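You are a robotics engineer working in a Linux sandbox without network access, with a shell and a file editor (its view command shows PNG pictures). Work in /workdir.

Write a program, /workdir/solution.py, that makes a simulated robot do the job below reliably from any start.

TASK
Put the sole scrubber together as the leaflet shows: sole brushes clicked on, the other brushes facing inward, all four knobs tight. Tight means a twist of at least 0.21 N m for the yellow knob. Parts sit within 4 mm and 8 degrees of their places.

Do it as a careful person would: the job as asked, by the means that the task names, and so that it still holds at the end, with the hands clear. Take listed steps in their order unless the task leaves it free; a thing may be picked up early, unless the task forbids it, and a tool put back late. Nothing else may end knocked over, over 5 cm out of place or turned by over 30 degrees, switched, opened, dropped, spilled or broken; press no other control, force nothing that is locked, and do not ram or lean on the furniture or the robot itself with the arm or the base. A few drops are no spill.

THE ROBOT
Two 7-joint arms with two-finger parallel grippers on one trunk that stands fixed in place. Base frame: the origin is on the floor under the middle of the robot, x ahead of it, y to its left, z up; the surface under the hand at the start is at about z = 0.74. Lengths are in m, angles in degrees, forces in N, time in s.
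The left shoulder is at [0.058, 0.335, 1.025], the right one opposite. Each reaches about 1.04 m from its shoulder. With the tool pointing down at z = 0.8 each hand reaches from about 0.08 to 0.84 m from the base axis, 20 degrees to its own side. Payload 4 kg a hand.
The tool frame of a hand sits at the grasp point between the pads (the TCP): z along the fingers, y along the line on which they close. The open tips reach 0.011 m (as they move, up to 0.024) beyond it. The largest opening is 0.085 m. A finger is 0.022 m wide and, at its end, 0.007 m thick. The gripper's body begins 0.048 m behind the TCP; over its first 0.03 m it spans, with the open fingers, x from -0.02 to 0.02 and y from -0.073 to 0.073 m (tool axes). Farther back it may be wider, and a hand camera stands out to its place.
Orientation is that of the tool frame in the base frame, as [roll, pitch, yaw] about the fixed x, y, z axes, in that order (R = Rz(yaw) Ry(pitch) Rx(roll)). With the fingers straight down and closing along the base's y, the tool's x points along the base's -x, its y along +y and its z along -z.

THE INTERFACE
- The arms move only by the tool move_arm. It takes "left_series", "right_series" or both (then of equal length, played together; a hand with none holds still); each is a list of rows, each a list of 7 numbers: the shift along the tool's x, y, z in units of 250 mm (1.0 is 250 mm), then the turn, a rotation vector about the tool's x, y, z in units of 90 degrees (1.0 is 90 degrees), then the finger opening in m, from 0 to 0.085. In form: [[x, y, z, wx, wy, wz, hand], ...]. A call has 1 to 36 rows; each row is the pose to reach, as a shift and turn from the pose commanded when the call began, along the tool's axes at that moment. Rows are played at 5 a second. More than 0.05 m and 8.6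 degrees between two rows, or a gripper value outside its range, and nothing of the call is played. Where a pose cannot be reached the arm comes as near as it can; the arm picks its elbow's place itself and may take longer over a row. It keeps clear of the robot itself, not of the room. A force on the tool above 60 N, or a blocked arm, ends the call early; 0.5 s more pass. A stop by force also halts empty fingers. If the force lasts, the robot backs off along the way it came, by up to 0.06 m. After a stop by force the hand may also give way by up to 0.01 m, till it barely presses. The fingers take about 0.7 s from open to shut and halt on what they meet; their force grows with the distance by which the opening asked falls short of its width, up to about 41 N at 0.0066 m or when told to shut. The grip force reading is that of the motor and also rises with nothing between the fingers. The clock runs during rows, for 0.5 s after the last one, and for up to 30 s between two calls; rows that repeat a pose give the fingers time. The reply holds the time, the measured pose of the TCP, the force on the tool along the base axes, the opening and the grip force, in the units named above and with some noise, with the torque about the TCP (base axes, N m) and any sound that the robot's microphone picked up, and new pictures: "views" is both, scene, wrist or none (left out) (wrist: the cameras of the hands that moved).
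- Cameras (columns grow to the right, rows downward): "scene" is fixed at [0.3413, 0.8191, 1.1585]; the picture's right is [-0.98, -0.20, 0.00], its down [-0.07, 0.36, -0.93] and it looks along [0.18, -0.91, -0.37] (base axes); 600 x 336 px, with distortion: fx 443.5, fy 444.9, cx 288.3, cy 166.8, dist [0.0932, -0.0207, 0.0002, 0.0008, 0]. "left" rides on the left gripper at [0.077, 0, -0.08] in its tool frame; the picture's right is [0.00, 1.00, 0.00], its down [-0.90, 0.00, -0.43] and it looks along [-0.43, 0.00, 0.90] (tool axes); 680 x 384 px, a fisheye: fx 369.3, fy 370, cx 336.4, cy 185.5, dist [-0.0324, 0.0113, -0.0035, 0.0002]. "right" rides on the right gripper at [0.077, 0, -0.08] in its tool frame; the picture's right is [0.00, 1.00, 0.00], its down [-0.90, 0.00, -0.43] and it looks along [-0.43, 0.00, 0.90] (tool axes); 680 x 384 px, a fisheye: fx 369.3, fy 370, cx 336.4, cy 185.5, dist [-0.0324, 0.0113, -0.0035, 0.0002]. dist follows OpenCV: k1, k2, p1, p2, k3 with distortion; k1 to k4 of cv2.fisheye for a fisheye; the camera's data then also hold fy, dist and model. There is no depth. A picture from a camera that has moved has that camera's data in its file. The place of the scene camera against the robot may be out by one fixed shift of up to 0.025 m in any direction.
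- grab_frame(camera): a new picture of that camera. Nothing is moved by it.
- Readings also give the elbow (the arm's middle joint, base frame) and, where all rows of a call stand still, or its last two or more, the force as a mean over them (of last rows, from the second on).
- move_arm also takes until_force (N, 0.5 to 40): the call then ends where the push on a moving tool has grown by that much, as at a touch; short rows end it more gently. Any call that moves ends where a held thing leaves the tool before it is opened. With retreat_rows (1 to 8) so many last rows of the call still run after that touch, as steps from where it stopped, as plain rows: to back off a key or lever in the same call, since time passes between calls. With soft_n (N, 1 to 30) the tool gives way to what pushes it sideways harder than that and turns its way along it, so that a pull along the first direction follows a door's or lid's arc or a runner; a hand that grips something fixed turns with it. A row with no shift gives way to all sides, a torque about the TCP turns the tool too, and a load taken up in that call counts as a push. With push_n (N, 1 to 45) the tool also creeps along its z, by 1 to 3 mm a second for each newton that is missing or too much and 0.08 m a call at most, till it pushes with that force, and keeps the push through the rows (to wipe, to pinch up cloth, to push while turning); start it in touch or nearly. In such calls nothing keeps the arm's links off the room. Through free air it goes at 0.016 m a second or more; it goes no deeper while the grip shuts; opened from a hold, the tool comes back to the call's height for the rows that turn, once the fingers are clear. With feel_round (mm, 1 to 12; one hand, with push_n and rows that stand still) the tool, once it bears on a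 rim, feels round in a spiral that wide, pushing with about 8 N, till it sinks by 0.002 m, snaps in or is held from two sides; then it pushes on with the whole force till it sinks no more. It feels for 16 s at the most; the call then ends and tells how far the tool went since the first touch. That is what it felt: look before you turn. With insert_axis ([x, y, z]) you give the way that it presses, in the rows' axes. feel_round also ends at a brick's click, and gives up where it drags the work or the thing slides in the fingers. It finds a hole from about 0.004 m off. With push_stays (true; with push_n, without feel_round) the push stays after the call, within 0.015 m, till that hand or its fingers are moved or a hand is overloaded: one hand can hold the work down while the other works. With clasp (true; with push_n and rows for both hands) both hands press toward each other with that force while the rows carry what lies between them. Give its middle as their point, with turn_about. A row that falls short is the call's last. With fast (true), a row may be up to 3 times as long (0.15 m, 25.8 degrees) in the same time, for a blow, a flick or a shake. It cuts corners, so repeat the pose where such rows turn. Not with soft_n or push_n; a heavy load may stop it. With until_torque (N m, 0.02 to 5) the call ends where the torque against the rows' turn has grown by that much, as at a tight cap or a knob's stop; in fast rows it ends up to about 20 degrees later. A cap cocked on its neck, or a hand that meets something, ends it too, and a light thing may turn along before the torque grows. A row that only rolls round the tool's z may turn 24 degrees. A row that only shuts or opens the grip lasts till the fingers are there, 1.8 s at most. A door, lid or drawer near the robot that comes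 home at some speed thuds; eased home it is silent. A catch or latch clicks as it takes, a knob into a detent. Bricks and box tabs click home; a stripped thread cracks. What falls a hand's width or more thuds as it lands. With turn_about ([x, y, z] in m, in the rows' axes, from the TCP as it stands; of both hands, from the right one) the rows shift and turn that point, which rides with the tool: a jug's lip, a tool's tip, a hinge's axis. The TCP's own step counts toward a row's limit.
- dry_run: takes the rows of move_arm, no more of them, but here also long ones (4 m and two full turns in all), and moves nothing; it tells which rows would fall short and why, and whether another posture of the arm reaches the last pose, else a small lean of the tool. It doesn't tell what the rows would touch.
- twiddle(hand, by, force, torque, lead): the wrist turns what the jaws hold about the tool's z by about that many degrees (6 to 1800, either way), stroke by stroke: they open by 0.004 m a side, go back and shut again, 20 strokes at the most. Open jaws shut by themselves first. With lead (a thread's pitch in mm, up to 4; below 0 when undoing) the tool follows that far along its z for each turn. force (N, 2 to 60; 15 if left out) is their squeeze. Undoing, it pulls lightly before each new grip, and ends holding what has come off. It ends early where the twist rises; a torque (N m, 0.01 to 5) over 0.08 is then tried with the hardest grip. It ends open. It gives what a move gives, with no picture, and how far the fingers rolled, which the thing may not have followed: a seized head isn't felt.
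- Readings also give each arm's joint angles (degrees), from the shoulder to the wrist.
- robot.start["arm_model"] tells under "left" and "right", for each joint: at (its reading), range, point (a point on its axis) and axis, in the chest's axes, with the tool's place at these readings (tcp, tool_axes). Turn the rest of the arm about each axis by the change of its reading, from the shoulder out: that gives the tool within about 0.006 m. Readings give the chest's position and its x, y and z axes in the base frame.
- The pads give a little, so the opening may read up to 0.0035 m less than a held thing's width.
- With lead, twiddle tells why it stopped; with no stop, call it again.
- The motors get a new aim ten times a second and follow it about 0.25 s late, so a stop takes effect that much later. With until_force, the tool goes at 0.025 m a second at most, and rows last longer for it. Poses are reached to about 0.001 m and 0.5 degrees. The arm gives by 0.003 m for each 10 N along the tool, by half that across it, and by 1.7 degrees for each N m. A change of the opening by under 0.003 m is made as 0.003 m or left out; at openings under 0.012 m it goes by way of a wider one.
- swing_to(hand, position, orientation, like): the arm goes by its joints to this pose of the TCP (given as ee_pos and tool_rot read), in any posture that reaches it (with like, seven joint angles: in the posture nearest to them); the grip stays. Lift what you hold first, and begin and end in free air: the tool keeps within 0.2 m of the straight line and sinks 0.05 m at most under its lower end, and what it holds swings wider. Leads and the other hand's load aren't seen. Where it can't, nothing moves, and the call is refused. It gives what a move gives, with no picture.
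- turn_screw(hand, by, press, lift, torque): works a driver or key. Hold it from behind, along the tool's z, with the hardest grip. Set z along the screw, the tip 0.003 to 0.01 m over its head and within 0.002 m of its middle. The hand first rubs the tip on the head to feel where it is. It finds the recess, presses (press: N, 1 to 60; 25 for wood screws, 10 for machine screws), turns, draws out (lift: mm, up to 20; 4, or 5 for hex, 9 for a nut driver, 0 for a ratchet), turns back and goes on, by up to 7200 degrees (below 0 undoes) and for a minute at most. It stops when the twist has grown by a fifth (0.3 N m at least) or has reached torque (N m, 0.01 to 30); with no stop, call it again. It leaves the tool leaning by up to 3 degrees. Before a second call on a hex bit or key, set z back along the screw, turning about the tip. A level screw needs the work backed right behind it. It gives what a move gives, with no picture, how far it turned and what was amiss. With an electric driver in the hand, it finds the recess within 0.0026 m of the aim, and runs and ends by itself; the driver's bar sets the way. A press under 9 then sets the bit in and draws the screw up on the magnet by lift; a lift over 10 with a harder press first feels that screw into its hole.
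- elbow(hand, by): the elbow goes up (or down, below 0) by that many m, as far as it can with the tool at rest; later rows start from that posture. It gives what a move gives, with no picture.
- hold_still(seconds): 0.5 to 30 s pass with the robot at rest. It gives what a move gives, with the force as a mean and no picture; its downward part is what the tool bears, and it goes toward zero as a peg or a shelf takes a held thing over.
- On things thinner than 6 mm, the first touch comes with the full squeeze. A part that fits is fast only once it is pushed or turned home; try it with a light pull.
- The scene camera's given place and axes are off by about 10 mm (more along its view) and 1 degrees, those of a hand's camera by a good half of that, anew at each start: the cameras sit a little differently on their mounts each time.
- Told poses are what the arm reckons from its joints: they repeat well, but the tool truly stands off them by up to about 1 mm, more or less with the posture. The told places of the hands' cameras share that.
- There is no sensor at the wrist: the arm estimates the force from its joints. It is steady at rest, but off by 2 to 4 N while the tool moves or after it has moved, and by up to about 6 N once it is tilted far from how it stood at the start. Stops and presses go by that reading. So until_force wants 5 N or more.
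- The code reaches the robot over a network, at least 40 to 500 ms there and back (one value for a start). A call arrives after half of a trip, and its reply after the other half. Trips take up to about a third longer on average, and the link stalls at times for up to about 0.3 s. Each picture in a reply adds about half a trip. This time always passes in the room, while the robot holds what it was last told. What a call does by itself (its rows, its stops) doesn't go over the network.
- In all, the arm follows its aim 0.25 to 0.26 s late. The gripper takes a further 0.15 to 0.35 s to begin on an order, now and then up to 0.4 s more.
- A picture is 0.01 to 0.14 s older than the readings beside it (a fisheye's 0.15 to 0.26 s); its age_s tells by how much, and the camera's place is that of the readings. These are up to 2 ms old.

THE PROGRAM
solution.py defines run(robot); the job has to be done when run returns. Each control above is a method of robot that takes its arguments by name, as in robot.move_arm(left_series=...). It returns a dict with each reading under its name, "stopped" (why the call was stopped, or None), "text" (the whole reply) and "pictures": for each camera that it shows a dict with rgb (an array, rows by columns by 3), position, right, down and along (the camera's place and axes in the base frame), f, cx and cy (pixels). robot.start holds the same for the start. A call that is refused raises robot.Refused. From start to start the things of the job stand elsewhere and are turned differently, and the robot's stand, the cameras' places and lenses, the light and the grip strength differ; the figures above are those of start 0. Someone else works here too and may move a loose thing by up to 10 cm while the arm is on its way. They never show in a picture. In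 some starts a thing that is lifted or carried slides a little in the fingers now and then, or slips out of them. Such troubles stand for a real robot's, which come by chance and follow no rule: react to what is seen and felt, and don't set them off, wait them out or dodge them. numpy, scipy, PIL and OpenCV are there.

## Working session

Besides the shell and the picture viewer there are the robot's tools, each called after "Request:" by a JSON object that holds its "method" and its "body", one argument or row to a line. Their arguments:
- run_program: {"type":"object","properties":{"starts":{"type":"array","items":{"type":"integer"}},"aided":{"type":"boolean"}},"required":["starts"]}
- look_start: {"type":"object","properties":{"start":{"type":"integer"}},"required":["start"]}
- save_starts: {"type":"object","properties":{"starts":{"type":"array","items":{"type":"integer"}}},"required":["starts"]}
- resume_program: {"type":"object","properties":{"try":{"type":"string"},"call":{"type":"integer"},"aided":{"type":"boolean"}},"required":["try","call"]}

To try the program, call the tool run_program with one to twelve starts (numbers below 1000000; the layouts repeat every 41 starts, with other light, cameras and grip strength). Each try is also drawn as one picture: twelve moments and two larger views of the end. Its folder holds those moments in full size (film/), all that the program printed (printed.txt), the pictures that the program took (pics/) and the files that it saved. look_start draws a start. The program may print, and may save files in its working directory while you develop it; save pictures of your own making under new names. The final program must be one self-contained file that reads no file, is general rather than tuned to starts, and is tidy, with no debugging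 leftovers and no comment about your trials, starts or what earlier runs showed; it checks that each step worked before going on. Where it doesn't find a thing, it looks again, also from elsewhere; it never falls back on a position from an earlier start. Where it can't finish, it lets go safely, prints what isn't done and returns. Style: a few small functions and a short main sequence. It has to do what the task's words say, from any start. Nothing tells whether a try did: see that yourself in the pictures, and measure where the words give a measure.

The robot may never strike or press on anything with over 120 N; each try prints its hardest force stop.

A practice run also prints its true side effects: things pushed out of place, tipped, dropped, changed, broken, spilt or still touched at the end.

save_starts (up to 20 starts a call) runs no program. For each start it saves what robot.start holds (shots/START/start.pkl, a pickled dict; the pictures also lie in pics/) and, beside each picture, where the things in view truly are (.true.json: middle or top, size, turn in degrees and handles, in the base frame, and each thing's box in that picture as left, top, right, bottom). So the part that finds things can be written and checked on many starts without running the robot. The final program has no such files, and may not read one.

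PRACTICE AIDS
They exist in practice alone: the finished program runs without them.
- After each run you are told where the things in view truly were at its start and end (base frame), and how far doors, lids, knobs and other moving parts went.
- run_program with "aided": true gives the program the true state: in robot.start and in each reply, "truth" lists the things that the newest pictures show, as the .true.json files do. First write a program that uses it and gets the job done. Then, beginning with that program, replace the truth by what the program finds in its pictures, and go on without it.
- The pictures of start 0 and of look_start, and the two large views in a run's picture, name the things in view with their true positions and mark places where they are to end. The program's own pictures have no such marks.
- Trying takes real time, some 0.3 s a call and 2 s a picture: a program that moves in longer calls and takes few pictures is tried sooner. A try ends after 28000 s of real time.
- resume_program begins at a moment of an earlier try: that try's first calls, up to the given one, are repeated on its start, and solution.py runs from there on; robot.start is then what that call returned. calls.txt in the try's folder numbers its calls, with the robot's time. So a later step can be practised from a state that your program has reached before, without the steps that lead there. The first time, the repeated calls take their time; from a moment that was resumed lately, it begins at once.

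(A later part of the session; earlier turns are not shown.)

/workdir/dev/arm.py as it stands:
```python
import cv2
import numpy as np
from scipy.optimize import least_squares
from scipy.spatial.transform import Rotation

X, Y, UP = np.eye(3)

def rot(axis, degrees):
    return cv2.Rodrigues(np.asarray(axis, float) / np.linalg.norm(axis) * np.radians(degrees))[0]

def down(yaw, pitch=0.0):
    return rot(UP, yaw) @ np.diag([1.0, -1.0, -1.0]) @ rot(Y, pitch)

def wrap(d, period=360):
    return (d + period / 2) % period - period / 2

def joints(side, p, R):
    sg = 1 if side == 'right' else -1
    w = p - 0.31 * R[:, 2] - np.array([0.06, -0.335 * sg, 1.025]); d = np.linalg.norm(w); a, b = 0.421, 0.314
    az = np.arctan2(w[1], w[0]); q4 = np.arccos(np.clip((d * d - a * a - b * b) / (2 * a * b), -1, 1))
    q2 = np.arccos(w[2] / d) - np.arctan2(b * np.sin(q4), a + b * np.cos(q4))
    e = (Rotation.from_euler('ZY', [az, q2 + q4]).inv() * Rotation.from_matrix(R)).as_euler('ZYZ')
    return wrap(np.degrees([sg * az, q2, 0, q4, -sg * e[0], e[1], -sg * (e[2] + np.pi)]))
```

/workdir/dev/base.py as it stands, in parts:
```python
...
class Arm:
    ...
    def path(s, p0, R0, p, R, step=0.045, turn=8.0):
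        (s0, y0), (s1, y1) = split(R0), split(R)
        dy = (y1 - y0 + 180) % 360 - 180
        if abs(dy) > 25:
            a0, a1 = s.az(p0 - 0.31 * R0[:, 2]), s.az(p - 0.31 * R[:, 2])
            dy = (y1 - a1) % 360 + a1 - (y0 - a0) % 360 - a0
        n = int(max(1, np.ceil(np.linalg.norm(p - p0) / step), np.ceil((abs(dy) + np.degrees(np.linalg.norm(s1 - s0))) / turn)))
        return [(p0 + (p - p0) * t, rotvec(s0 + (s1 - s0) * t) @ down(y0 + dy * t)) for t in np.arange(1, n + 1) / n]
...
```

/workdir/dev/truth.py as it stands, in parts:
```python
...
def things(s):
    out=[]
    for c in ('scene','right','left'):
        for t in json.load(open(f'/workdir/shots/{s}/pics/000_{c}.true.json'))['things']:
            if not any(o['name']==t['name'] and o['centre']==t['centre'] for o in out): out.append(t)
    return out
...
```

```bash
cd /workdir && cat src/d_arm.py src/e_plan.py
```

```text
# ---------------------------------------------------------------- the arms

class Arm:
    UPPER, FORE, HAND, STRETCH = 0.421, 0.314, 0.31, 0.722

    def __init__(self, robot, side):
        self.robot, self.side, self.sign = robot, side, 1 if side == 'left' else -1
        self.shoulder = np.array([0.06, 0.335 * self.sign, 1.025])
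        self.lens, self.opening, self.parked, self.heard = Lens(), WIDEST, False, ''
        self.part = self.grip = self.hold = None      # what it holds, by which grip, and how that lies in the tool
        self.note(robot.start)

    def note(self, reply):
        turn = Rotation.from_euler('xyz', reply[self.side + '_tool_rot'], degrees=True).as_matrix()
        self.tool, self.width = pose(reply[self.side + '_ee_pos'], turn), reply[self.side + '_grip_width']
        self.heard += ' '.join(line for line in reply['text'].splitlines() if line.startswith('heard'))
        if self.part:
            self.part.frame = self.tool @ self.hold

    def call(self, control, **arguments):
        """Runs a control and returns why it stopped early, if it did."""
        try:
            reply = getattr(self.robot, control)(**arguments)
        except self.robot.Refused as refusal:
            raise Trouble(f'{control} was refused: {refusal}') from refusal
        self.parked = False
        self.note(reply)
        return reply['stopped']

    def wrist(self, tool):
        return tool[:3, 3] - self.HAND * tool[:3, 2] - self.shoulder

    def joints(self, tool):
        """The joint angles for a pose, with the elbow up."""
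        x, y, z = wrist = self.wrist(tool)
        a, b, c = self.UPPER, self.FORE, norm(wrist)
        bearing, elbow = np.arctan2(y, x), np.arccos(np.clip((c * c - a * a - b * b) / (2 * a * b), -1, 1))
        lean = np.arccos(z / c) - np.arctan2(b * np.sin(elbow), a + b * np.cos(elbow))
        rest = (rot(UP, np.degrees(bearing)) @ rot(Y, np.degrees(lean + elbow))).T @ tool[:3, :3]
        return np.degrees([-self.sign * bearing, lean, 0, elbow, self.sign * np.arctan2(rest[1, 2], rest[0, 2]),
                           np.arccos(np.clip(rest[2, 2], -1, 1)), self.sign * np.arctan2(-rest[2, 1], rest[2, 0])])

    def strain(self, tool):
        """Near 0 for an easy pose, 1 at the edge of what the arm can do, and infinite beyond."""
        if norm(self.wrist(tool)) > self.STRETCH:
            return np.inf
        elbow, roll, bend, twist = np.abs(self.joints(tool)[3:])
        room = min(elbow - 21, 140 - elbow, 150 - roll, bend - 15, 112 - bend, (165 - twist) / 2)
        return 1 / (1 + room / 10) if room > 0 else np.inf

    def gripper(self):
        return hand(self.tool, self.width)

    def look(self):
        return View(self.robot.grab_frame(camera=self.side)['pictures'][self.side], self.lens, self.gripper())

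    def follow(self, poses, **options):
        """Plays poses of the tool as rows."""
        steps = inv(self.tool) @ np.array(poses)
        turns = Rotation.from_matrix(steps[:, :3, :3]).as_rotvec(degrees=True)
        rows = np.c_[steps[:, :3, 3] / 0.25, turns / 90, np.full(len(steps), self.opening)]
        return self.call('move_arm', **{self.side + '_series': rows.tolist()}, **options)

    def line(self, goal, stride):
        count = int(min(34, max(gap(self.tool, goal) / stride, turn_between(self.tool, goal) / 6))) + 1
        turn = cv2.Rodrigues(self.tool[:3, :3].T @ goal[:3, :3])[0]
        return [pose(self.tool[:3, 3] * (1 - share) + goal[:3, 3] * share,
                     self.tool[:3, :3] @ cv2.Rodrigues(turn * share)[0])
                for share in np.arange(1, count + 1) / count] + [goal]

    def move(self, goal, stride=0.025):
        """Goes straight to a pose through free air."""
        stopped = self.follow(self.line(goal, stride))
        require(not stopped and gap(self.tool, goal) < 0.01, f'the {self.side} arm did not get there: {stopped}')

    def feel(self, goal, force=6):
        """Goes slowly toward a pose, and tells whether it touched something on the way."""
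        return bool(self.follow(self.line(goal, 0.004), until_force=force))

    def press(self, force, **options):
        """Pushes straight down."""
        return self.follow([self.tool] * 4, push_n=force, insert_axis=(-self.tool[2, :3]).tolist(), **options)

    def fingers(self, opening):
        self.opening = float(np.clip(opening, 0, WIDEST))
        self.follow([self.tool])

    def swing(self, tool):
        angles = Rotation.from_matrix(tool[:3, :3]).as_euler('xyz', degrees=True)
        stopped = self.call('swing_to', hand=self.side, position=tool[:3, 3].tolist(), orientation=angles.tolist(),
                            like=self.joints(tool).tolist())
        require(not stopped, f'the swing of the {self.side} arm was stopped: {stopped}')

    def above(self, tool, height):
        """The pose raised till all that the hand carries is that high, and drawn in if the arm needs it."""
        things = [hand(tool, self.width)] + ([Part(self.part.kind, tool @ self.hold)] if self.part else [])
        tool = shifted(tool, UP * max(height - min(thing.corners[:, 2].min() for thing in things), 0))
        wrist = self.wrist(tool)
        excess = norm(wrist[:2]) - np.sqrt((self.STRETCH - 0.0005) ** 2 - wrist[2] ** 2)
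        return shifted(tool, -unit(wrist * (1, 1, 0)) * max(excess, 0))

    def rise(self):
        for height in (HOVER, TRANSIT):
            goal = self.above(self.tool, height)
            if goal[2, 3] - self.tool[2, 3] > 0.005:
                self.move(goal)

    def travel(self, tool):
        """Goes up, and over to a pose high above the given one."""
        self.rise()
        self.swing(self.above(tool, TRANSIT))
        self.check_hold()

    def park(self):
        if not self.parked:
            self.travel(pose((0.36, 0.5 * self.sign, 1.1), down(30 * self.sign)))
            self.parked = True

    def grasp(self, part, grip):
        self.fingers(grip.width - 0.012)
        self.part, self.grip, self.hold = part, grip, inv(grip.frame)
        self.check_hold()

    def check_hold(self):
        if self.part and not -0.004 < self.width - self.grip.width < 0.003:
            kind, self.part = self.part.kind, None
            raise Trouble(f'the {kind} is not in the fingers as it should be')

    def let_go(self, room=0.009):
        self.part = None
        self.fingers(self.width + room)


# ---------------------------------------------------------------- planning

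Way = namedtuple('Way', 'cost arm grip frame')      # an arm has a grip on a part that is at a frame


def cheapest(choices):
    return min((choice for choice in choices if choice[0] < np.inf), key=lambda choice: choice[0], default=None)


def points_near(place, things):
    """Points on the things that a hand at that place could meet."""
    points = np.vstack([np.zeros((0, 3))] + [thing.skin for thing in things])
    return points[norm(points - place, axis=1) < 0.2]


def crowding(gripper, points):
    """A cost that grows as the gripper nears the points, and is infinite where it meets them or the table."""
    room = min(gripper.distance(points), 0.02)
    return 0.008 / (room + 0.004) if room > 0.001 and gripper.corners[:, 2].min() > TABLE else np.inf


def ways(arms, kind, frame, grips, things, closer=0.0):
    """The best way for each arm and grip to hold a part at the frame, and to lift it clear, among the things."""
    points, found = points_near(frame[:3, 3], things), []
    rise = UP * (HOVER - Part(kind, frame).corners[:, 2].min())
    for arm, grip in product(arms, grips):
        best = Way(np.inf, arm, grip, None)
        for twin in twins(kind, frame):
            tool = twin @ grip.frame
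            cost = grip.cost + arm.strain(shifted(tool, rise))
            if cost < best.cost and arm.strain(tool) < np.inf:
                cost += crowding(hand(tool, grip.opening - closer), points)
                best = cheapest([best, Way(cost, arm, grip, twin)]) or best
        if best.cost < np.inf:
            found.append(best)
    return sorted(found, key=lambda way: way.cost)


def seat_ways(arms, seat, base, things):
    """The ways to put a part into its seat; a knob has to be held from straight above."""
    grips = [grip for grip in pinches(seat.kind) if seat.kind != KNOB or tilt(grip.frame) > 179]
    return ways(arms, seat.kind, base @ seat.frame, grips, things, closer=0.007)


def pick_ways(arms, part, things):
    lying = part.kind == TOE and tilt(part.frame) > 55
    others = [thing for thing in things if thing is not part]
    return ways(arms, part.kind, part.frame, pinches(part.kind) + (spans() if lying else []), others)


def same_hand(picks, puts):
    """The cheapest pair of a pick and a put by one arm with one grip."""
    pairs = ((pick.cost + put.cost, pick, put) for pick, put in product(picks, puts)
             if pick.arm is put.arm and pick.grip is put.grip)
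    return cheapest(pairs)


def meeting(giver, given, taker, taken):
    """The cost and the pose of a part in mid-air where one arm can take it from the other by these grips."""
    first, second = given[:3, 2], taken[:3, 2]
    across, below = unit(first - second), unit(first + second)
    choices = []
    for yaw, lean, x in product((0, 20, -20), (0, 20, 40), (0.5, 0.56)):
        turn = rot(UP, yaw) @ rot(Y, -lean) @ np.c_[-Y * giver.sign, -UP, X * giver.sign]
        frame = pose((x, 0, 0.99), turn @ np.c_[across, below, np.cross(across, below)].T)
        cost = giver.strain(frame @ given) + taker.strain(frame @ taken) + taker.strain(backed(frame @ taken, 0.13))
        choices.append((cost, frame))
    return cheapest(choices) or (np.inf, None)


def two_hands(picks, puts):
    """The cheapest pair of a pick by one arm and a put by the other, with room for both hands on the part."""
    best = None
    for pick, put in sorted(product(picks, puts), key=lambda pair: pair[0].cost + pair[1].cost):
        cost = pick.cost + put.cost
        if pick.arm is not put.arm and (not best or cost < best[0]) and pick.grip.frame[:3, 2] @ put.grip.frame[:3, 2] < 0.6:
            room = hand(put.grip.frame, put.grip.opening).distance(hand(pick.grip.frame, pick.grip.opening).skin)
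            if room > 0.008:
                cost += 0.02 / room + meeting(pick.arm, pick.grip.frame, put.arm, put.grip.frame)[0]
                best = cheapest([best or (np.inf,), (cost, pick, put)])
    return best


def within_reach(arms, base):
    """Whether the arms can get at the seats that are hardest to reach, with the base at that pose."""
    return all(seat_ways(arms, seat, base, []) for seat in reversed(LEAFLET) if seat.kind in (KNOB, TOE))


def base_shift(arms, base, fixtures):
    """The shortest shift of the base that brings all its seats within reach, with some to spare."""
    for shift in sorted((np.array([x, y, 0]) / 100 for x in range(-12, 0) for y in range(-6, 7)),
                        key=lambda shift: norm(shift * (1, 1.5, 1))):
        moved = Part(BASE, shifted(base.frame, shift))
        if all(moved.distance(thing.skin) > min(0.012, base.distance(thing.skin) - 0.001) for thing in fixtures):
            if within_reach(arms, shifted(moved.frame, X * 0.008)):
                return shift
    raise Trouble('the base cannot be brought within reach')
```

```bash
cd /workdir && cat dev/lib.py dev/common.py dev/t9.py dev/t11.py && ls runs
```

```text
import glob,pickle,time,sys
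exec(''.join(open(f).read() for f in sorted(glob.glob('/workdir/src/[a-y]_*.py'))))
exec(open('/workdir/dev/common.py').read())
def load(f):
    D=pickle.load(open(f,'rb')); L={s:Lens() for s in('left','right')}; V=[]; T=[]
    for d in D:
        v=View(d,L[d['side']],hand(pose(d['p'],Rotation.from_euler('xyz',d['rpy'],degrees=True).as_matrix()),d.get('opening',0.085))); v.side=d['side']; v.tag=d['tag']; V.append(v)
        for t in d['truth']:
            k=kind_of(t['name'])
            if k and not any(o['kind']==k and np.linalg.norm(np.array(o['centre'])-t['centre'])<.01 for o in T): T.append(dict(t,kind=k))
    return V,L,T
np.set_printoptions(precision=4,suppress=True,linewidth=200)
def kind_of(name):
    for k in MODELS:
        if k in name and 'leaflet' not in name: return k
LOCAL={BASE:(0,0,.052),CREAM:(0,0,.018),BLACK:(0,0,.018),TOE:(0,-.010,.0425),SLEEVE:(0,0,.0195),SIDE:(0,0,.02),KNOB:(0,0,.01),HOLDER:(0,0,.013)}
def heading(v): return np.degrees(np.arctan2(v[1],v[0]))
def true_part(t):
    R=rot(UP,t['yaw'])@rot(X,t['tilt'] if t['kind']==TOE else 0)
    return Part(t['kind'],pose(np.array(t['centre'])-R@LOCAL[t['kind']],R))
def error(p,T):
    c=carry(p.frame,LOCAL[p.kind]); S=[t for t in T if kind_of(t['name'])==p.kind]
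    if not S: return np.full(3,np.nan),np.nan,np.nan
    t=min(S,key=lambda t:np.linalg.norm(t['centre']-c)); per=PERIOD.get(p.kind,360)
    dy=(heading(p.frame[:3,0])-t['yaw']+per/2)%per-per/2
    return (c-t['centre'])*1000, (0 if p.kind==SLEEVE else dy), tilt(p.frame)-t['tilt']
def err(p,T):
    e,y,t=error(p,T); return '%.1f,%.1f,%.1f y%.0f t%.0f m%.2f/%d'%(*e,y,t,p.match,p.shown)
def overlay(v,parts,z=3,reach=4):
    im=cv2.resize(v.picture['rgb'][...,::-1],None,fx=z,fy=z,interpolation=cv2.INTER_CUBIC)
    m=cv2.resize(v.free,None,fx=z,fy=z)<.5; im[m]=im[m]//2+40
    for p in parts:
        P,N,M=edge_misses(v,p,parts,reach); U=v.pixels(P)
        for u,n,m in zip(U,N,M):
            cv2.circle(im,tuple(np.round((u+.5)*z-.5).astype(int)),1,(0,255,0) if abs(m)<2 else (0,0,255),-1)
    return im
exec(open('dev/lib.py').read())
COUNT={SIDE:2,TOE:1,KNOB:4,BLACK:2,HOLDER:1,CREAM:1,SLEEVE:4}
for f in sys.argv[1:] or sorted(glob.glob('data/s*.pkl')):
    V,L,T=load(f); V=[v for v in V if v.tag=='survey']; t0=time.time()
    rough=next(sightings(BASE,np.eye(3),V)); o=[]
    for side in L:
        b=calibrate(L[side],[v for v in V if v.side==side],rough); o.append(err(b,T))
    known=[b]
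    for k in COUNT:
        F=find(k,COUNT[k],V,known); known+=F
        if len(F)<COUNT[k]: o.append('MISSING '+k)
    for side in L: fit([p for p in known if p.kind in(BASE,KNOB,SLEEVE,SIDE)],[v for v in V if v.side==side],known,(4,3),L[side])
    fit(known,V,known,(4,3))
    print(f,*o,'%.1fs'%(time.time()-t0))
    print('   ',' '.join('%s:%.1f/%.2f'%(p.kind[:3],norm(error(p,T)[0]),p.match) for p in known),'| toe',[err(p,T) for p in known if p.kind==TOE],[(p.middle.round(3),round(heading(p.frame[:3,0]))) for p in known if p.kind==HOLDER])
exec(open('dev/lib.py').read())
sys.path.insert(0,'dev'); from truth import things as TT
class Fake:
    start={s+k:v for s in('left','right') for k,v in(('_tool_rot',[180,0,0]),('_ee_pos',[.5,0,1]),('_grip_width',.085))}|{'text':''}
arms=[Arm(Fake,s) for s in('left','right')]
exec(open('dev/arm.py').read().replace('def down','def down0').replace('def rot','def rot0'))
tl=pose((.6,.1,.9),down(50,20))
for a in arms: print(a.joints(tl),joints(a.side,tl[:3,3],tl[:3,:3]))
for s in map(int,sys.argv[1:]) if sys.argv[1:] else range(30):
    t0=time.time(); P=[true_part(dict(t,kind=kind_of(t['name']))) for t in TT(s) if kind_of(t['name'])]
    base=[p for p in P if p.kind==BASE][0]; loose=[p for p in P if p is not base]; o=[]
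    if not within_reach(arms,base.frame):
        sh=base_shift(arms,base,[]); base.frame=shifted(base.frame,sh); o.append('PULL %s inway %s'%(sh[:2],[p.kind for p in loose if base.distance(p.skin)<.015]))
    done=[]
    for seat in LEAFLET:
        th=[base]+loose+done; puts=seat_ways(arms,seat,base.frame,th)
        if not puts: o.append('NOSEAT '+seat.kind); continue
        picks={p:pick_ways(arms,p,th) for p in loose if p.kind==seat.kind}
        plans=[(*same_hand(w,puts),p) for p,w in picks.items() if same_hand(w,puts)]
        if plans:
            c,pick,put,p=cheapest(plans); o.append('%s%s%d'%(seat.kind[:2],pick.arm.side[0].upper(),180-tilt(pick.grip.frame)+.5))
        else:
            p=list(picks)[0]
            if seat.kind==TOE:
                h=two_hands(picks[p],puts); o.append('HAND(t%d) '%tilt(p.frame)+('%s w%.3f x%.3f>%s p%d x%.3f c%.1f'%(h[1].arm.side[0],h[1].grip.width,h[1].grip.frame[0,3],h[2].arm.side[0],180-tilt(h[2].grip.frame)+.5,h[2].grip.frame[0,3],h[0]) if h else 'NONE %d %d'%(len(picks[p]),len(puts))))
            else: o.append('RELAY-%s%s'%(seat.kind[:2],[len(w) for w in picks.values()]))
        loose.remove(p); done.append(Part(seat.kind,base.frame@seat.frame))
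    print(s,*o,'%.0fs'%(time.time()-t0))
002_start1
004_start0
005_start0
006_start0
007_start21
008_start21
009_start21
010_start21
011_start29
012_start29
013_start10
014_start29
015_start29
016_start29
018_start3
019_start1
019_start13
019_start14
019_start19
019_start23
019_start41
019_start5
019_start57
019_start7
019_start9
```

```bash
cd /workdir && cat runs/015_start29/solution.py; cat solution.py
```

```text
import numpy as np, cv2, pickle
from scipy.spatial.transform import Rotation as Rot
from scipy.optimize import least_squares

UP = np.array([0.0, 0.0, 1.0])

def rot(axis, deg):
    a = np.asarray(axis, float)
    return cv2.Rodrigues(a / np.linalg.norm(a) * np.radians(deg))[0]

def rotvec(v):
    return cv2.Rodrigues(np.asarray(v, float))[0]

def down(yaw=180.0):
    return rot(UP, yaw) @ np.diag([-1.0, 1.0, -1.0])

def split(R):
    axis = np.cross(-UP, R[:, 2]); s = np.linalg.norm(axis)
    swing = axis / max(s, 1e-9) * np.arctan2(s, -R[2, 2])
    T = rotvec(-swing) @ R
    return swing, np.degrees(np.arctan2(-T[1, 0], -T[0, 0]))

class Kin:
    def __init__(s, model, chest):
        s.at = np.array(model['at']); s.lim = np.array(model['range'])
        s.pt = np.array(model['point']) + chest
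        s.ax = np.array(model['axis']); s.ax /= np.linalg.norm(s.ax, axis=1)[:, None]
        s.tcp = np.array(model['tcp']) + chest; s.axes = np.array(model['tool_axes']).T
    def fk(s, q):
        R, t = np.eye(3), np.zeros(3); P = []; A = []
        for a, p, d in zip(s.ax, s.pt, np.radians(q - s.at)):
            P.append(R @ p + t); A.append(R @ a)
            Q = rotvec(a * d); t = R @ (p - Q @ p) + t; R = R @ Q
        return R @ s.tcp + t, R @ s.axes, np.array(P), np.array(A)
    def ik(s, p, R, q0):
        q = np.array(q0, float)
        for _ in range(40):
            tp, tR, P, A = s.fk(q)
            e = np.r_[p - tp, 0.3 * cv2.Rodrigues(R @ tR.T)[0].ravel()]
            if np.linalg.norm(e) < 3e-4: break
            J = np.r_[np.cross(A, tp - P).T, 0.3 * A.T]; J[:, 2] = 0
            dq = np.degrees(J.T @ np.linalg.solve(J @ J.T + 1e-4 * np.eye(6), e))
            q += dq * min(1, 25 / np.abs(dq).max())
            q[3] = max(q[3], 3)
        q = (q + 180) % 360 - 180
        return q, np.linalg.norm(e)

class Arm:
    def __init__(s, robot, side, state):
        s.r, s.side, s.state = robot, side, state
        s.kin = Kin(MODEL[side], np.array([0, 0, 1.025]))
        s.w = min(0.085, state['r'][side + '_grip_width'])
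        s.shoulder = np.array([0.06, 0.335 if side == 'left' else -0.335, 1.025])
    p = property(lambda s: np.array(s.state['r'][s.side + '_ee_pos'], float))
    R = property(lambda s: Rot.from_euler('xyz', s.state['r'][s.side + '_tool_rot'], degrees=True).as_matrix())
    q = property(lambda s: np.array(s.state['r'][s.side + '_joint angles'], float))
    F = property(lambda s: np.array(s.state['r'][s.side + '_contact_force'], float))
    width = property(lambda s: s.state['r'][s.side + '_grip_width'])
    def az(s, p):
        d = p - s.shoulder
        return np.degrees(np.arctan2(d[1], d[0]))
    def ik(s, p, R):
        az = s.az(p - 0.31 * R[:, 2]); sg = 1 if s.side == 'right' else -1
        return s.kin.ik(np.array(p, float), R, [sg * az, 30, 0, 80, 0, 70, 0])
    def call(s, name, **kw):
        r = getattr(s.r, name)(**kw); s.state['r'] = {**s.state['r'], **r}
        return r
    def swing(s, p, R):
        q, e = s.ik(np.array(p), R)
        return s.call('swing_to', hand=s.side, position=[float(x) for x in p], orientation=Rot.from_matrix(R).as_euler('xyz', degrees=True).tolist(), like=q.tolist())
    def path(s, p0, R0, p, R, step=0.045, turn=8.0):
        (s0, y0), (s1, y1) = split(R0), split(R)
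        dy = (y1 - y0 + 180) % 360 - 180
        if abs(dy) > 25:
            a0, a1 = s.az(p0 - 0.31 * R0[:, 2]), s.az(p - 0.31 * R[:, 2])
            dy = (y1 - a1) % 360 + a1 - (y0 - a0) % 360 - a0
        n = int(max(1, np.ceil(np.linalg.norm(p - p0) / step), np.ceil((abs(dy) + np.degrees(np.linalg.norm(s1 - s0))) / turn)))
        return [(p0 + (p - p0) * t, rotvec(s0 + (s1 - s0) * t) @ down(y0 + dy * t)) for t in np.arange(1, n + 1) / n]
    def play(s, poses, hold=0, **kw):
        poses = [tuple(x) + ((s.w,) if len(x) == 2 else ()) for x in poses]
        poses += [poses[-1]] * hold
        while poses:
            p0, R0 = s.p, s.R
            rows = []; prev = np.zeros(3)
            for p, R, w in poses[:20] if len(poses) > 36 else poses:
                rv = Rot.from_matrix(R0.T @ R).as_rotvec(degrees=True)
                if np.linalg.norm(rv) > 165 and rows: break
                rows.append([*map(float, R0.T @ (p - p0) / 0.25), *map(float, rv / 90), float(w)])
            poses = poses[len(rows):]
            r = s.call('move_arm', **{s.side + '_series': rows}, **kw); s.w = rows[-1][6]
            if r['stopped']: break
        return r
    def go(s, p=None, R=None, w=None, step=0.04, turn=7.0, hold=1, **kw):
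        p = s.p if p is None else np.array(p, float); R = s.R if R is None else R
        if w is not None: s.w = w
        return s.play(s.path(s.p, s.R, p, R, step, turn), hold, **kw)
    def look(s):
        r = s.r.grab_frame(camera=s.side)
        s.state['truth'] = r.get('truth')
        pic = r['pictures'][s.side]
        PICS.append(dict(pic, side=s.side, p=s.p, R=s.R, truth=r.get('truth'), width=s.width))
        return PICS[-1]
PICS = []
CAM = np.array([0.077, 0, -0.08]); ALONG = np.array([-0.43, 0, 0.903])
def brief(A, r, tag=''):
    print(tag, r['time_s'], r[A.side + '_ee_pos'], r[A.side + '_tool_rot'], 'F', r[A.side + '_contact_force'], 'T', r[A.side + '_ft_torque'], 'w', r[A.side + '_grip_width'], r[A.side + '_finger_force'], 'q', np.round(r[A.side + '_joint angles']).astype(int).tolist(), (r['stopped'] or '')[8:90],
          [l[:150] for l in r['text'].split('\n') if not l.startswith(('stop', 'time_s', 'left_', 'right_', 'chest', 'left joints', 'right joints'))])
MODEL = {'left': {'at': [-24.38, 38.35, -73.44, 80.54, 36.54, 87.46, 133.19], 'range': [[-175.0, 175.0], [-126.0, 126.0], [-175.0, 175.0], [2.0, 145.0], [-175.0, 175.0], [-117.0, 117.0], [-175.0, 175.0]], 'point': [[0.06, 0.33, -0.1284], [0.0578, 0.3349, 0.0], [0.1741, 0.3946, 0.165], [0.2893, 0.4449, 0.3337], [0.4283, 0.2895, 0.328], [0.5006, 0.2122, 0.3232], [0.5003, 0.2123, 0.1558]], 'axis': [[0.0, 0.0, -1.0], [-0.4128, 0.9108, 0.0], [0.5652, 0.2562, 0.7842], [0.567, 0.5699, -0.5948], [0.684, -0.7281, -0.0456], [0.7288, 0.6847, 0.0], [-0.0009, 0.001, -1.0]], 'slides': [False, False, False, False, False, False, False], 'tcp': [0.5002, 0.2124, 0.0137], 'tool_axes': [[-1.0, -0.0004, 0.0009], [-0.0004, 1.0, 0.001], [-0.0009, 0.001, -1.0]]}, 'right': {'at': [11.49, 18.51, -25.04, 70.98, 7.77, 92.1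, 144.84], 'range': [[-175.0, 175.0], [-126.0, 126.0], [-175.0, 175.0], [2.0, 145.0], [-175.0, 175.0], [-117.0, 117.0], [-175.0, 175.0]], 'point': [[0.06, -0.33, -0.1284], [0.0611, -0.3353, 0.0], [0.1278, -0.3282, 0.1995], [0.1896, -0.3098, 0.3998], [0.3564, -0.1849, 0.4084], [0.4429, -0.1239, 0.4124], [0.4429, -0.1238, 0.2449]], 'axis': [[0.0, 0.0, 1.0], [-0.1992, 0.98, 0.0], [-0.3112, -0.0632, -0.9483], [-0.5737, 0.808, 0.1344], [-0.8177, -0.5745, -0.0371], [-0.5748, 0.8183, -0.0007], [-0.0008, 0.0002, 1.0]], 'slides': [False, False, False, False, False, False, False], 'tcp': [0.4431, -0.1238, 0.1029], 'tool_axes': [[-1.0, 0.0013, -0.0008], [0.0013, 1.0, -0.0002], [0.0008, -0.0002, -1.0]]}}

def reach(w):
    return 0.024 - 0.057 * (1 - np.sqrt(1 - ((w / 2 - 0.0055) / 0.057) ** 2))
def truth(st, name, near):
    T = [t for t in st['truth'] if t['name'] == name]
    return min(T, key=lambda t: np.linalg.norm(np.array(t['centre'][:2]) - near[:2]))
def tell(A, *names):
    A.look()
    for t in A.state['truth']:
        if any(n in t['name'] for n in names): print('   truth', t['name'], t['centre'], t['yaw'], t.get('tilt'), t['foot_top_z'])
def setup(robot):
    st = {'r': robot.start, 'truth': robot.start.get('truth')}
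    return st, Arm(robot, 'left', st), Arm(robot, 'right', st)
def still(A, n=3, **kw):
    r = A.call('move_arm', **{A.side + '_series': [[0, 0, 0, 0, 0, 0, A.w]] * n}, **kw)
    return r
def grip(A, w, n=1):
    A.w = w
    return still(A, n)

def toe(A):
    A.look()
    t = [t for t in A.state['truth'] if 'toe' in t['name']][0]
    print('   toe', t['centre'], t['yaw'], t['tilt'], t['foot_top_z'])
    a = np.radians(t['yaw'] - 90)
    return np.array(t['centre']), np.array([np.cos(a), np.sin(a), 0]), t['tilt']
def straddle(A, c, d, depth, th0, creep):
    yaw = np.degrees(np.arctan2(d[1], d[0])) - 90
    if not 90 < yaw % 360 < 280: yaw += 180
    R0 = down(yaw); side = np.cross(d, UP)
    def pose(s, th, z):
        Q = rot(side, th); edge = c - d * (0.0425 - s); edge[2] = z
        return edge + Q @ (d * 0.0427 + UP * 0.0105), Q @ R0
    z = 0.772 - depth
    A.go(*pose(-0.005, th0, 0.81), 0.085); A.go(*pose(-0.005, th0, z), step=0.01)
    A.go(*pose(0.003, th0, z), step=0.002)
    n = 20
    r = A.play([pose(0.003 + creep * k / n, th0 * (1 - k / n), z) for k in range(1, n + 1)], hold=1, until_force=15)
    brief(A, A.go([A.p[0], A.p[1], 0.771], step=0.002, until_force=15), 'deeper')
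    brief(A, grip(A, 0.06), 'grip')

def run(robot):
    st, L, R = setup(robot)
    R.swing([0.35, -0.45, 1.05], down(180)); L.swing([0.42, 0.19, 0.95], down(180))
    c, u, tilt = toe(L)
    straddle(L, c, u, 0.005, 10, 0.003)
    z = L.p[2]; L.go(L.p + UP * 0.06); L.go([0.44, 0.17, z + 0.06], rot(UP, 85) @ L.R); L.go([0.44, 0.17, z + 0.0005], step=0.01); grip(L, 0.085); L.go(L.p + UP * 0.06, step=0.01)
    c, u, tilt = toe(L)
    p = c - u * 0.025
    L.go([p[0], p[1], 0.82], w=0.0); L.go([p[0], p[1], 0.80])
    brief(L, L.go([p[0], p[1], 0.781], step=0.003, until_force=6), 'tip'); toe(L)
    L.go([p[0], p[1], 0.87], step=0.01)
    c, u, tilt = toe(L)
    if tilt > 80: return
    phi = 90 - tilt
    def en(a):
        a = np.radians(a); return u * np.cos(a) + UP * np.sin(a), -u * np.sin(a) + UP * np.cos(a)
    e, n = en(phi)
    foot = c - 0.0425 * e + 0.004 * n
    print('foot', foot)
    foot[2] = 0.742
    al = 42; ea, na = en(al)
    best = None
    for sg in (1, -1):
        z = -ea; y = sg * na; Rm = np.array([np.cross(y, z), y, z]).T
        q, err = L.ik(c, Rm); print(sg, q.round(), err)
        if best is None or abs(q[6]) < best[0]: best = abs(q[6]), Rm
    Rm = best[1]
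    w = 0.055
    def tcp(corner, over, w):
        return corner - over * ea + na * w / 2 + ea * reach(w)
    corner = lambda a: foot + 0.081 * en(a)[0] - 0.020 * en(a)[1]
    print('corner', corner(phi))
    p0 = tcp(corner(phi) + u * 0.003, 0.012, w)
    L.go(L.p + [0, 0, 0.05], w=w)
    brief(L, L.swing(p0 + ea * 0.04 + UP * 0.06, Rm), 'swing')
    L.go(p0 + u * 0.02 + UP * 0.02, Rm); toe(L)
    r = L.go(p0 + u * 0.015, step=0.005, until_force=6); brief(L, r, 'low'); toe(L)
    if r['stopped']: return
    brief(L, L.go(p0, step=0.003), 'under'); toe(L)
    brief(L, L.play([(tcp(corner(a), 0.014, w), Rm, w) for a in np.linspace(phi, al, 8)], hold=2), 'raised'); toe(L)
    brief(L, L.play([(tcp(corner(al), 0.016, ww), Rm, ww) for ww in np.linspace(w, 0.032, 6)], hold=2), 'closing'); toe(L)
    brief(L, grip(L, 0.0), 'grip'); toe(L)
    L.go(L.p + UP * 0.08, step=0.02); toe(L)
    Q = rot(np.cross(u, UP), 90 - al)
    brief(L, L.go(R=Q @ Rm), 'upright'); toe(L)
    brief(L, L.go([L.p[0], L.p[1], 0.80], step=0.004, until_force=6), 'table'); toe(L)
    L.go(L.p + UP * 0.002); grip(L, 0.038); toe(L)
    L.go([L.p[0], L.p[1], 0.815], step=0.004); toe(L)
    brief(L, grip(L, 0.0), 'regrip'); L.go(L.p + UP * 0.05); toe(L)
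import cv2
import numpy as np
from scipy.optimize import least_squares
from scipy.spatial.transform import Rotation

X, Y, UP = np.eye(3)

def rot(axis, degrees):
    return cv2.Rodrigues(np.asarray(axis, float) / np.linalg.norm(axis) * np.radians(degrees))[0]

def down(yaw, pitch=0.0):
    return rot(UP, yaw) @ np.diag([1.0, -1.0, -1.0]) @ rot(Y, pitch)

def wrap(d, period=360):
    return (d + period / 2) % period - period / 2

def joints(side, p, R):
    sg = 1 if side == 'right' else -1
    w = p - 0.31 * R[:, 2] - np.array([0.06, -0.335 * sg, 1.025]); d = np.linalg.norm(w); a, b = 0.421, 0.314
    az = np.arctan2(w[1], w[0]); q4 = np.arccos(np.clip((d * d - a * a - b * b) / (2 * a * b), -1, 1))
    q2 = np.arccos(w[2] / d) - np.arctan2(b * np.sin(q4), a + b * np.cos(q4))
    e = (Rotation.from_euler('ZY', [az, q2 + q4]).inv() * Rotation.from_matrix(R)).as_euler('ZYZ')
    return wrap(np.degrees([sg * az, q2, 0, q4, -sg * e[0], e[1], -sg * (e[2] + np.pi)]))
import pickle, time
def run(robot):
    out = []; last = []
    def swing(side, p, R):
        p = np.array(p, float); q = joints(side, p, R)
        r = robot.swing_to(hand=side, position=p.tolist(), orientation=Rotation.from_matrix(R).as_euler('xyz', degrees=True).tolist(), like=q.tolist())
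        last[:] = r[side + '_ee_pos'], r[side + '_tool_rot']
        if r['stopped']: print(r['stopped'])
        return r
    def look(side, tag):
        r = robot.grab_frame(camera=side)
        out.append(dict(r['pictures'][side], side=side, truth=r['truth'], tag=tag, p=last[0], rpy=last[1]))
    park = lambda side, s: swing(side, [0.36, s * 0.5, 1.1], down(s * 30))
    park('right', -1)
    for side, s in (('left', 1), ('right', -1)):
        for x, y, z, yaw, pitch in ((0.47, 0.25, 1.06, 0, 25), (0.66, 0.25, 1.06, 0, 25), (0.62, 0.04, 1.0, -90, 20), (0.56, 0.0, 1.02, 75, 10)):
            swing(side, [x, s * y, z], down(s * yaw, pitch)); look(side, 'survey')
        things = {}
        for o in out:
            for t in o['truth']: things[t['name'], tuple(t['centre'])] = t
        seen = set()
        for (name, c), t in things.items():
            if name in seen or s * c[1] < 0 or not any(k in name for k in ('brush', 'sleeve', 'knob')): continue
            seen.add(name)
            for pitch in (0, 10, 20, 30, 40):
                R = down(0, pitch); p = np.array(c) - 0.17 * R[:, 2]
                if joints(side, p, R)[3] > 25: break
            swing(side, p, R); look(side, name)
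        park(side, s)
    pickle.dump(out, open('pics.pkl', 'wb'))
```

View /workdir/start0/pics/000_scene.png

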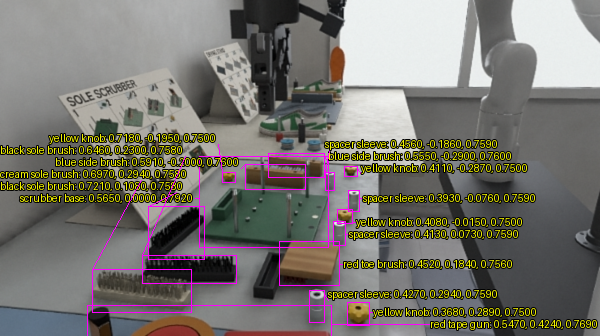

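```bash
cd /workdir && cat dev/plan_sheet.py dev/truth.py dev/mont.py dev/t12.py; python3 -c "
import sys; sys.path.insert(0,'dev')
from truth import things
for t in things(0): print(t)
" | cut -c1-260 | head -30
```

```text
import sys,cv2,numpy as np
sys.path.insert(0,'/workdir/dev')
from truth import things
COL={'base':(60,140,60),'toe':(40,40,220),'side':(200,90,30),'sleeve':(150,150,150),'black':(0,0,0),'cream':(150,210,230),'knob':(0,200,240),'tape':(120,120,255),'spool':(255,200,0)}
def draw(s):
    S=480; im=np.full((int(.62*S),int(1.04*S),3),255,np.uint8)
    P=lambda p:(int((0.52-p[1])*S),int((0.92-p[0])*S))
    for sh in (.335,-.335): cv2.circle(im,P((.06,sh)),int(.72*S),(200,200,200),1)
    for t in things(s):
        k=[k for k in COL if k in t['name']]
        if not k: continue
        k=k[0]; a=np.radians(t['yaw']); R=np.array([[np.cos(a),-np.sin(a)],[np.sin(a),np.cos(a)]]); sx,sy=t['size'][:2]
        if k=='toe' and t['tilt']>30: sy=.085
        c=np.array(t['centre'][:2]); pts=np.array([P(c+R@np.array(v)*1) for v in [(sx/2,sy/2),(-sx/2,sy/2),(-sx/2,-sy/2),(sx/2,-sy/2)]])
        cv2.fillPoly(im,[pts],COL[k])
        if k=='toe': cv2.line(im,P(c),P(c+R@np.array([0,-.06])),(0,0,0),2)
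        if k=='base':
            for x in(-.0945,.0945):
                for y in (.04,-.064): cv2.circle(im,P(c+R@np.array([x,y])),2,(255,255,255),-1)
            cv2.line(im,P(c+R@np.array([-.05,.093])),P(c+R@np.array([.05,.093])),(0,0,0),3)
    cv2.putText(im,str(s),(5,20),0,.7,(0,0,255),2); cv2.rectangle(im,(0,0),(im.shape[1]-1,im.shape[0]-1),(0,0,0))
    return im
L=[int(a) for a in sys.argv[1:]]
ims=[draw(s) for s in L]
while len(ims)%4: ims.append(ims[0]*0)
cv2.imwrite('/workdir/dev/a.png',np.vstack([np.hstack(ims[i:i+4]) for i in range(0,len(ims),4)]))
import json,glob
def things(s):
    out=[]
    for c in ('scene','right','left'):
        for t in json.load(open(f'/workdir/shots/{s}/pics/000_{c}.true.json'))['things']:
            if not any(o['name']==t['name'] and o['centre']==t['centre'] for o in out): out.append(t)
    return out
if __name__=='__main__':
    for name in ('scrubber base','red toe brush'):
        print(name)
        for s in range(30):
            for t in things(s):
                if t['name']==name: print(s,t['centre'],t['size'],t['yaw'],t['tilt'],t['foot_top_z'],{k:v for k,v in t.items() if k not in('name','centre','size','yaw','tilt','foot_top_z','box')})
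    import numpy as np,collections
    D=collections.defaultdict(list)
    for s in range(30):
        for t in things(s): D[t['name']].append(t['centre']+[t.get('tilt',-1)])
    for k,v in D.items():
        v=np.array(v); print(k,len(v),v.min(0),v.max(0))
import cv2,glob,numpy as np,sys
def mont(fs,out,cols=3,scale=1.0):
    ims=[]
    for f in fs:
        im=cv2.imread(f); im=cv2.resize(im,(int(680*scale),int(384*scale)),interpolation=cv2.INTER_CUBIC if scale>1 else cv2.INTER_AREA)
        cv2.putText(im,f.split('/')[-1][:-4],(5,16),0,0.5,(0,0,255),1); ims.append(im)
    while len(ims)%cols: ims.append(np.zeros_like(ims[0]))
    cv2.imwrite(out,np.vstack([np.hstack(ims[i:i+cols]) for i in range(0,len(ims),cols)]))
if __name__=='__main__':
    run,a,b=sys.argv[1],int(sys.argv[2]),int(sys.argv[3])
    fs=sorted(glob.glob(f'/workdir/runs/{run}*/pics/*.png'))
    print(len(fs))
    mont(fs[a:b],'/workdir/dev/a.png',int(sys.argv[4]) if len(sys.argv)>4 else 3,float(sys.argv[5]) if len(sys.argv)>5 else 1)
exec(open('dev/lib.py').read())
sys.path.insert(0,'dev'); from truth import things as TT
class Fake:
    start={s+k:v for s in('left','right') for k,v in(('_tool_rot',[180,0,0]),('_ee_pos',[.5,0,1]),('_grip_width',.085))}|{'text':''}
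arms=[Arm(Fake,s) for s in('left','right')]
for s in range(30):
    P=[true_part(dict(t,kind=kind_of(t['name']))) for t in TT(s) if kind_of(t['name'])]
    for p in P:
        if p.kind==BASE or p.middle[0]<.68: continue
        free=pick_ways(arms,p,[])
        if len(free)>12 and p.kind!=SIDE and p.middle[0]<.78: continue
        w=pick_ways(arms,p,P)
        if len(w)<4:
            best=min(norm(a.wrist(t@g.frame)) for a in arms for g in pinches(p.kind) for t in twins(p.kind,p.frame))
            print(s,p.kind,p.middle.round(3),'long axis',round(heading(p.frame[:3,1])),'free',len(free),'ways',len(w),'min wrist %.3f'%best,'near',[(q.kind[:5],round(q.distance(p.skin)*1000)) for q in P if q is not p and q.distance(p.skin)<.035])
{'name': 'scrubber base', 'centre': [0.565, 0.0, 0.792], 'size': [0.225, 0.22, 0.104], 'yaw': -92.0, 'tilt': 0, 'foot_top_z': [0.74, 0.844], 'box': [199, 156, 328, 247]}
{'name': 'red toe brush', 'centre': [0.452, 0.184, 0.756], 'size': [0.09, 0.032, 0.085], 'yaw': 87.0, 'tilt': 90, 'foot_top_z': [0.74, 0.772], 'box': [279, 241, 339, 285]}
{'name': 'blue side brush', 'centre': [0.591, -0.2, 0.76], 'size': [0.05, 0.148, 0.04], 'yaw': -96.0, 'tilt': 1, 'foot_top_z': [0.74, 0.78], 'box': [245, 164, 305, 189]}
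{'name': 'blue side brush', 'centre': [0.555, -0.29, 0.76], 'size': [0.05, 0.148, 0.04], 'yaw': -101.0, 'tilt': 1, 'foot_top_z': [0.74, 0.78], 'box': [268, 153, 324, 177]}
{'name': 'spacer sleeve', 'centre': [0.413, 0.073, 0.759], 'size': [0.021, 0.02, 0.039], 'yaw': -18.0, 'tilt': 0, 'foot_top_z': [0.74, 0.779], 'box': [333, 221, 345, 245]}
{'name': 'spacer sleeve', 'centre': [0.427, 0.294, 0.759], 'size': [0.021, 0.02, 0.039], 'yaw': 124.0, 'tilt': 0, 'foot_top_z': [0.74, 0.779], 'box': [309, 290, 324, 322]}
{'name': 'spacer sleeve', 'centre': [0.393, -0.076, 0.759], 'size': [0.021, 0.02, 0.039], 'yaw': 144.0, 'tilt': 0, 'foot_top_z': [0.74, 0.779], 'box': [348, 190, 359, 211]}
{'name': 'spacer sleeve', 'centre': [0.456, -0.186, 0.759], 'size': [0.021, 0.02, 0.039], 'yaw': 54.0, 'tilt': 0, 'foot_top_z': [0.74, 0.779], 'box': [325, 172, 334, 190]}
{'name': 'black sole brush', 'centre': [0.721, 0.108, 0.758], 'size': [0.028, 0.15, 0.036], 'yaw': -9.0, 'tilt': 0, 'foot_top_z': [0.74, 0.776], 'box': [148, 206, 204, 259]}
{'name': 'cream sole brush', 'centre': [0.697, 0.294, 0.758], 'size': [0.028, 0.15, 0.036], 'yaw': 87.0, 'tilt': 0, 'foot_top_z': [0.74, 0.776], 'box': [92, 269, 191, 312]}
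{'name': 'black sole brush', 'centre': [0.646, 0.23, 0.758], 'size': [0.028, 0.15, 0.036], 'yaw': 99.0, 'tilt': 0, 'foot_top_z': [0.74, 0.776], 'box': [142, 255, 236, 283]}
{'name': 'yellow knob', 'centre': [0.408, -0.015, 0.75], 'size': [0.033, 0.029, 0.02], 'yaw': 108.0, 'tilt': 0, 'foot_top_z': [0.74, 0.76], 'box': [337, 209, 352, 223]}
{'name': 'yellow knob', 'centre': [0.368, 0.289, 0.75], 'size': [0.033, 0.029, 0.02], 'yaw': 4.0, 'tilt': 0, 'foot_top_z': [0.74, 0.76], 'box': [347, 302, 369, 325]}
{'name': 'yellow knob', 'centre': [0.411, -0.287, 0.75], 'size': [0.033, 0.029, 0.02], 'yaw': 41.0, 'tilt': 0, 'foot_top_z': [0.74, 0.76], 'box': [344, 166, 357, 176]}
{'name': 'yellow knob', 'centre': [0.718, -0.195, 0.75], 'size': [0.033, 0.029, 0.02], 'yaw': -89.0, 'tilt': 0, 'foot_top_z': [0.74, 0.76], 'box': [222, 172, 235, 182]}
{'name': 'red tape gun', 'centre': [0.547, 0.424, 0.769], 'size': [0.307, 0.125, 0.058], 'yaw': 10.0, 'tilt': 0, 'foot_top_z': [0.74, 0.798], 'handles': [[0.458, 0.391, 0.769]], 'box': [87, 305, 331, 340]}
```

```bash
cd /workdir && python3 dev/plan_sheet.py 0 1 2 3 4 5 6 7 8 9 10 11 12 13 14 15 && cp dev/a.png dev/b.png && python3 dev/plan_sheet.py 16 17 18 19 20 21 22 23 24 25 26 27 28 29
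```

```text
(no output)
```

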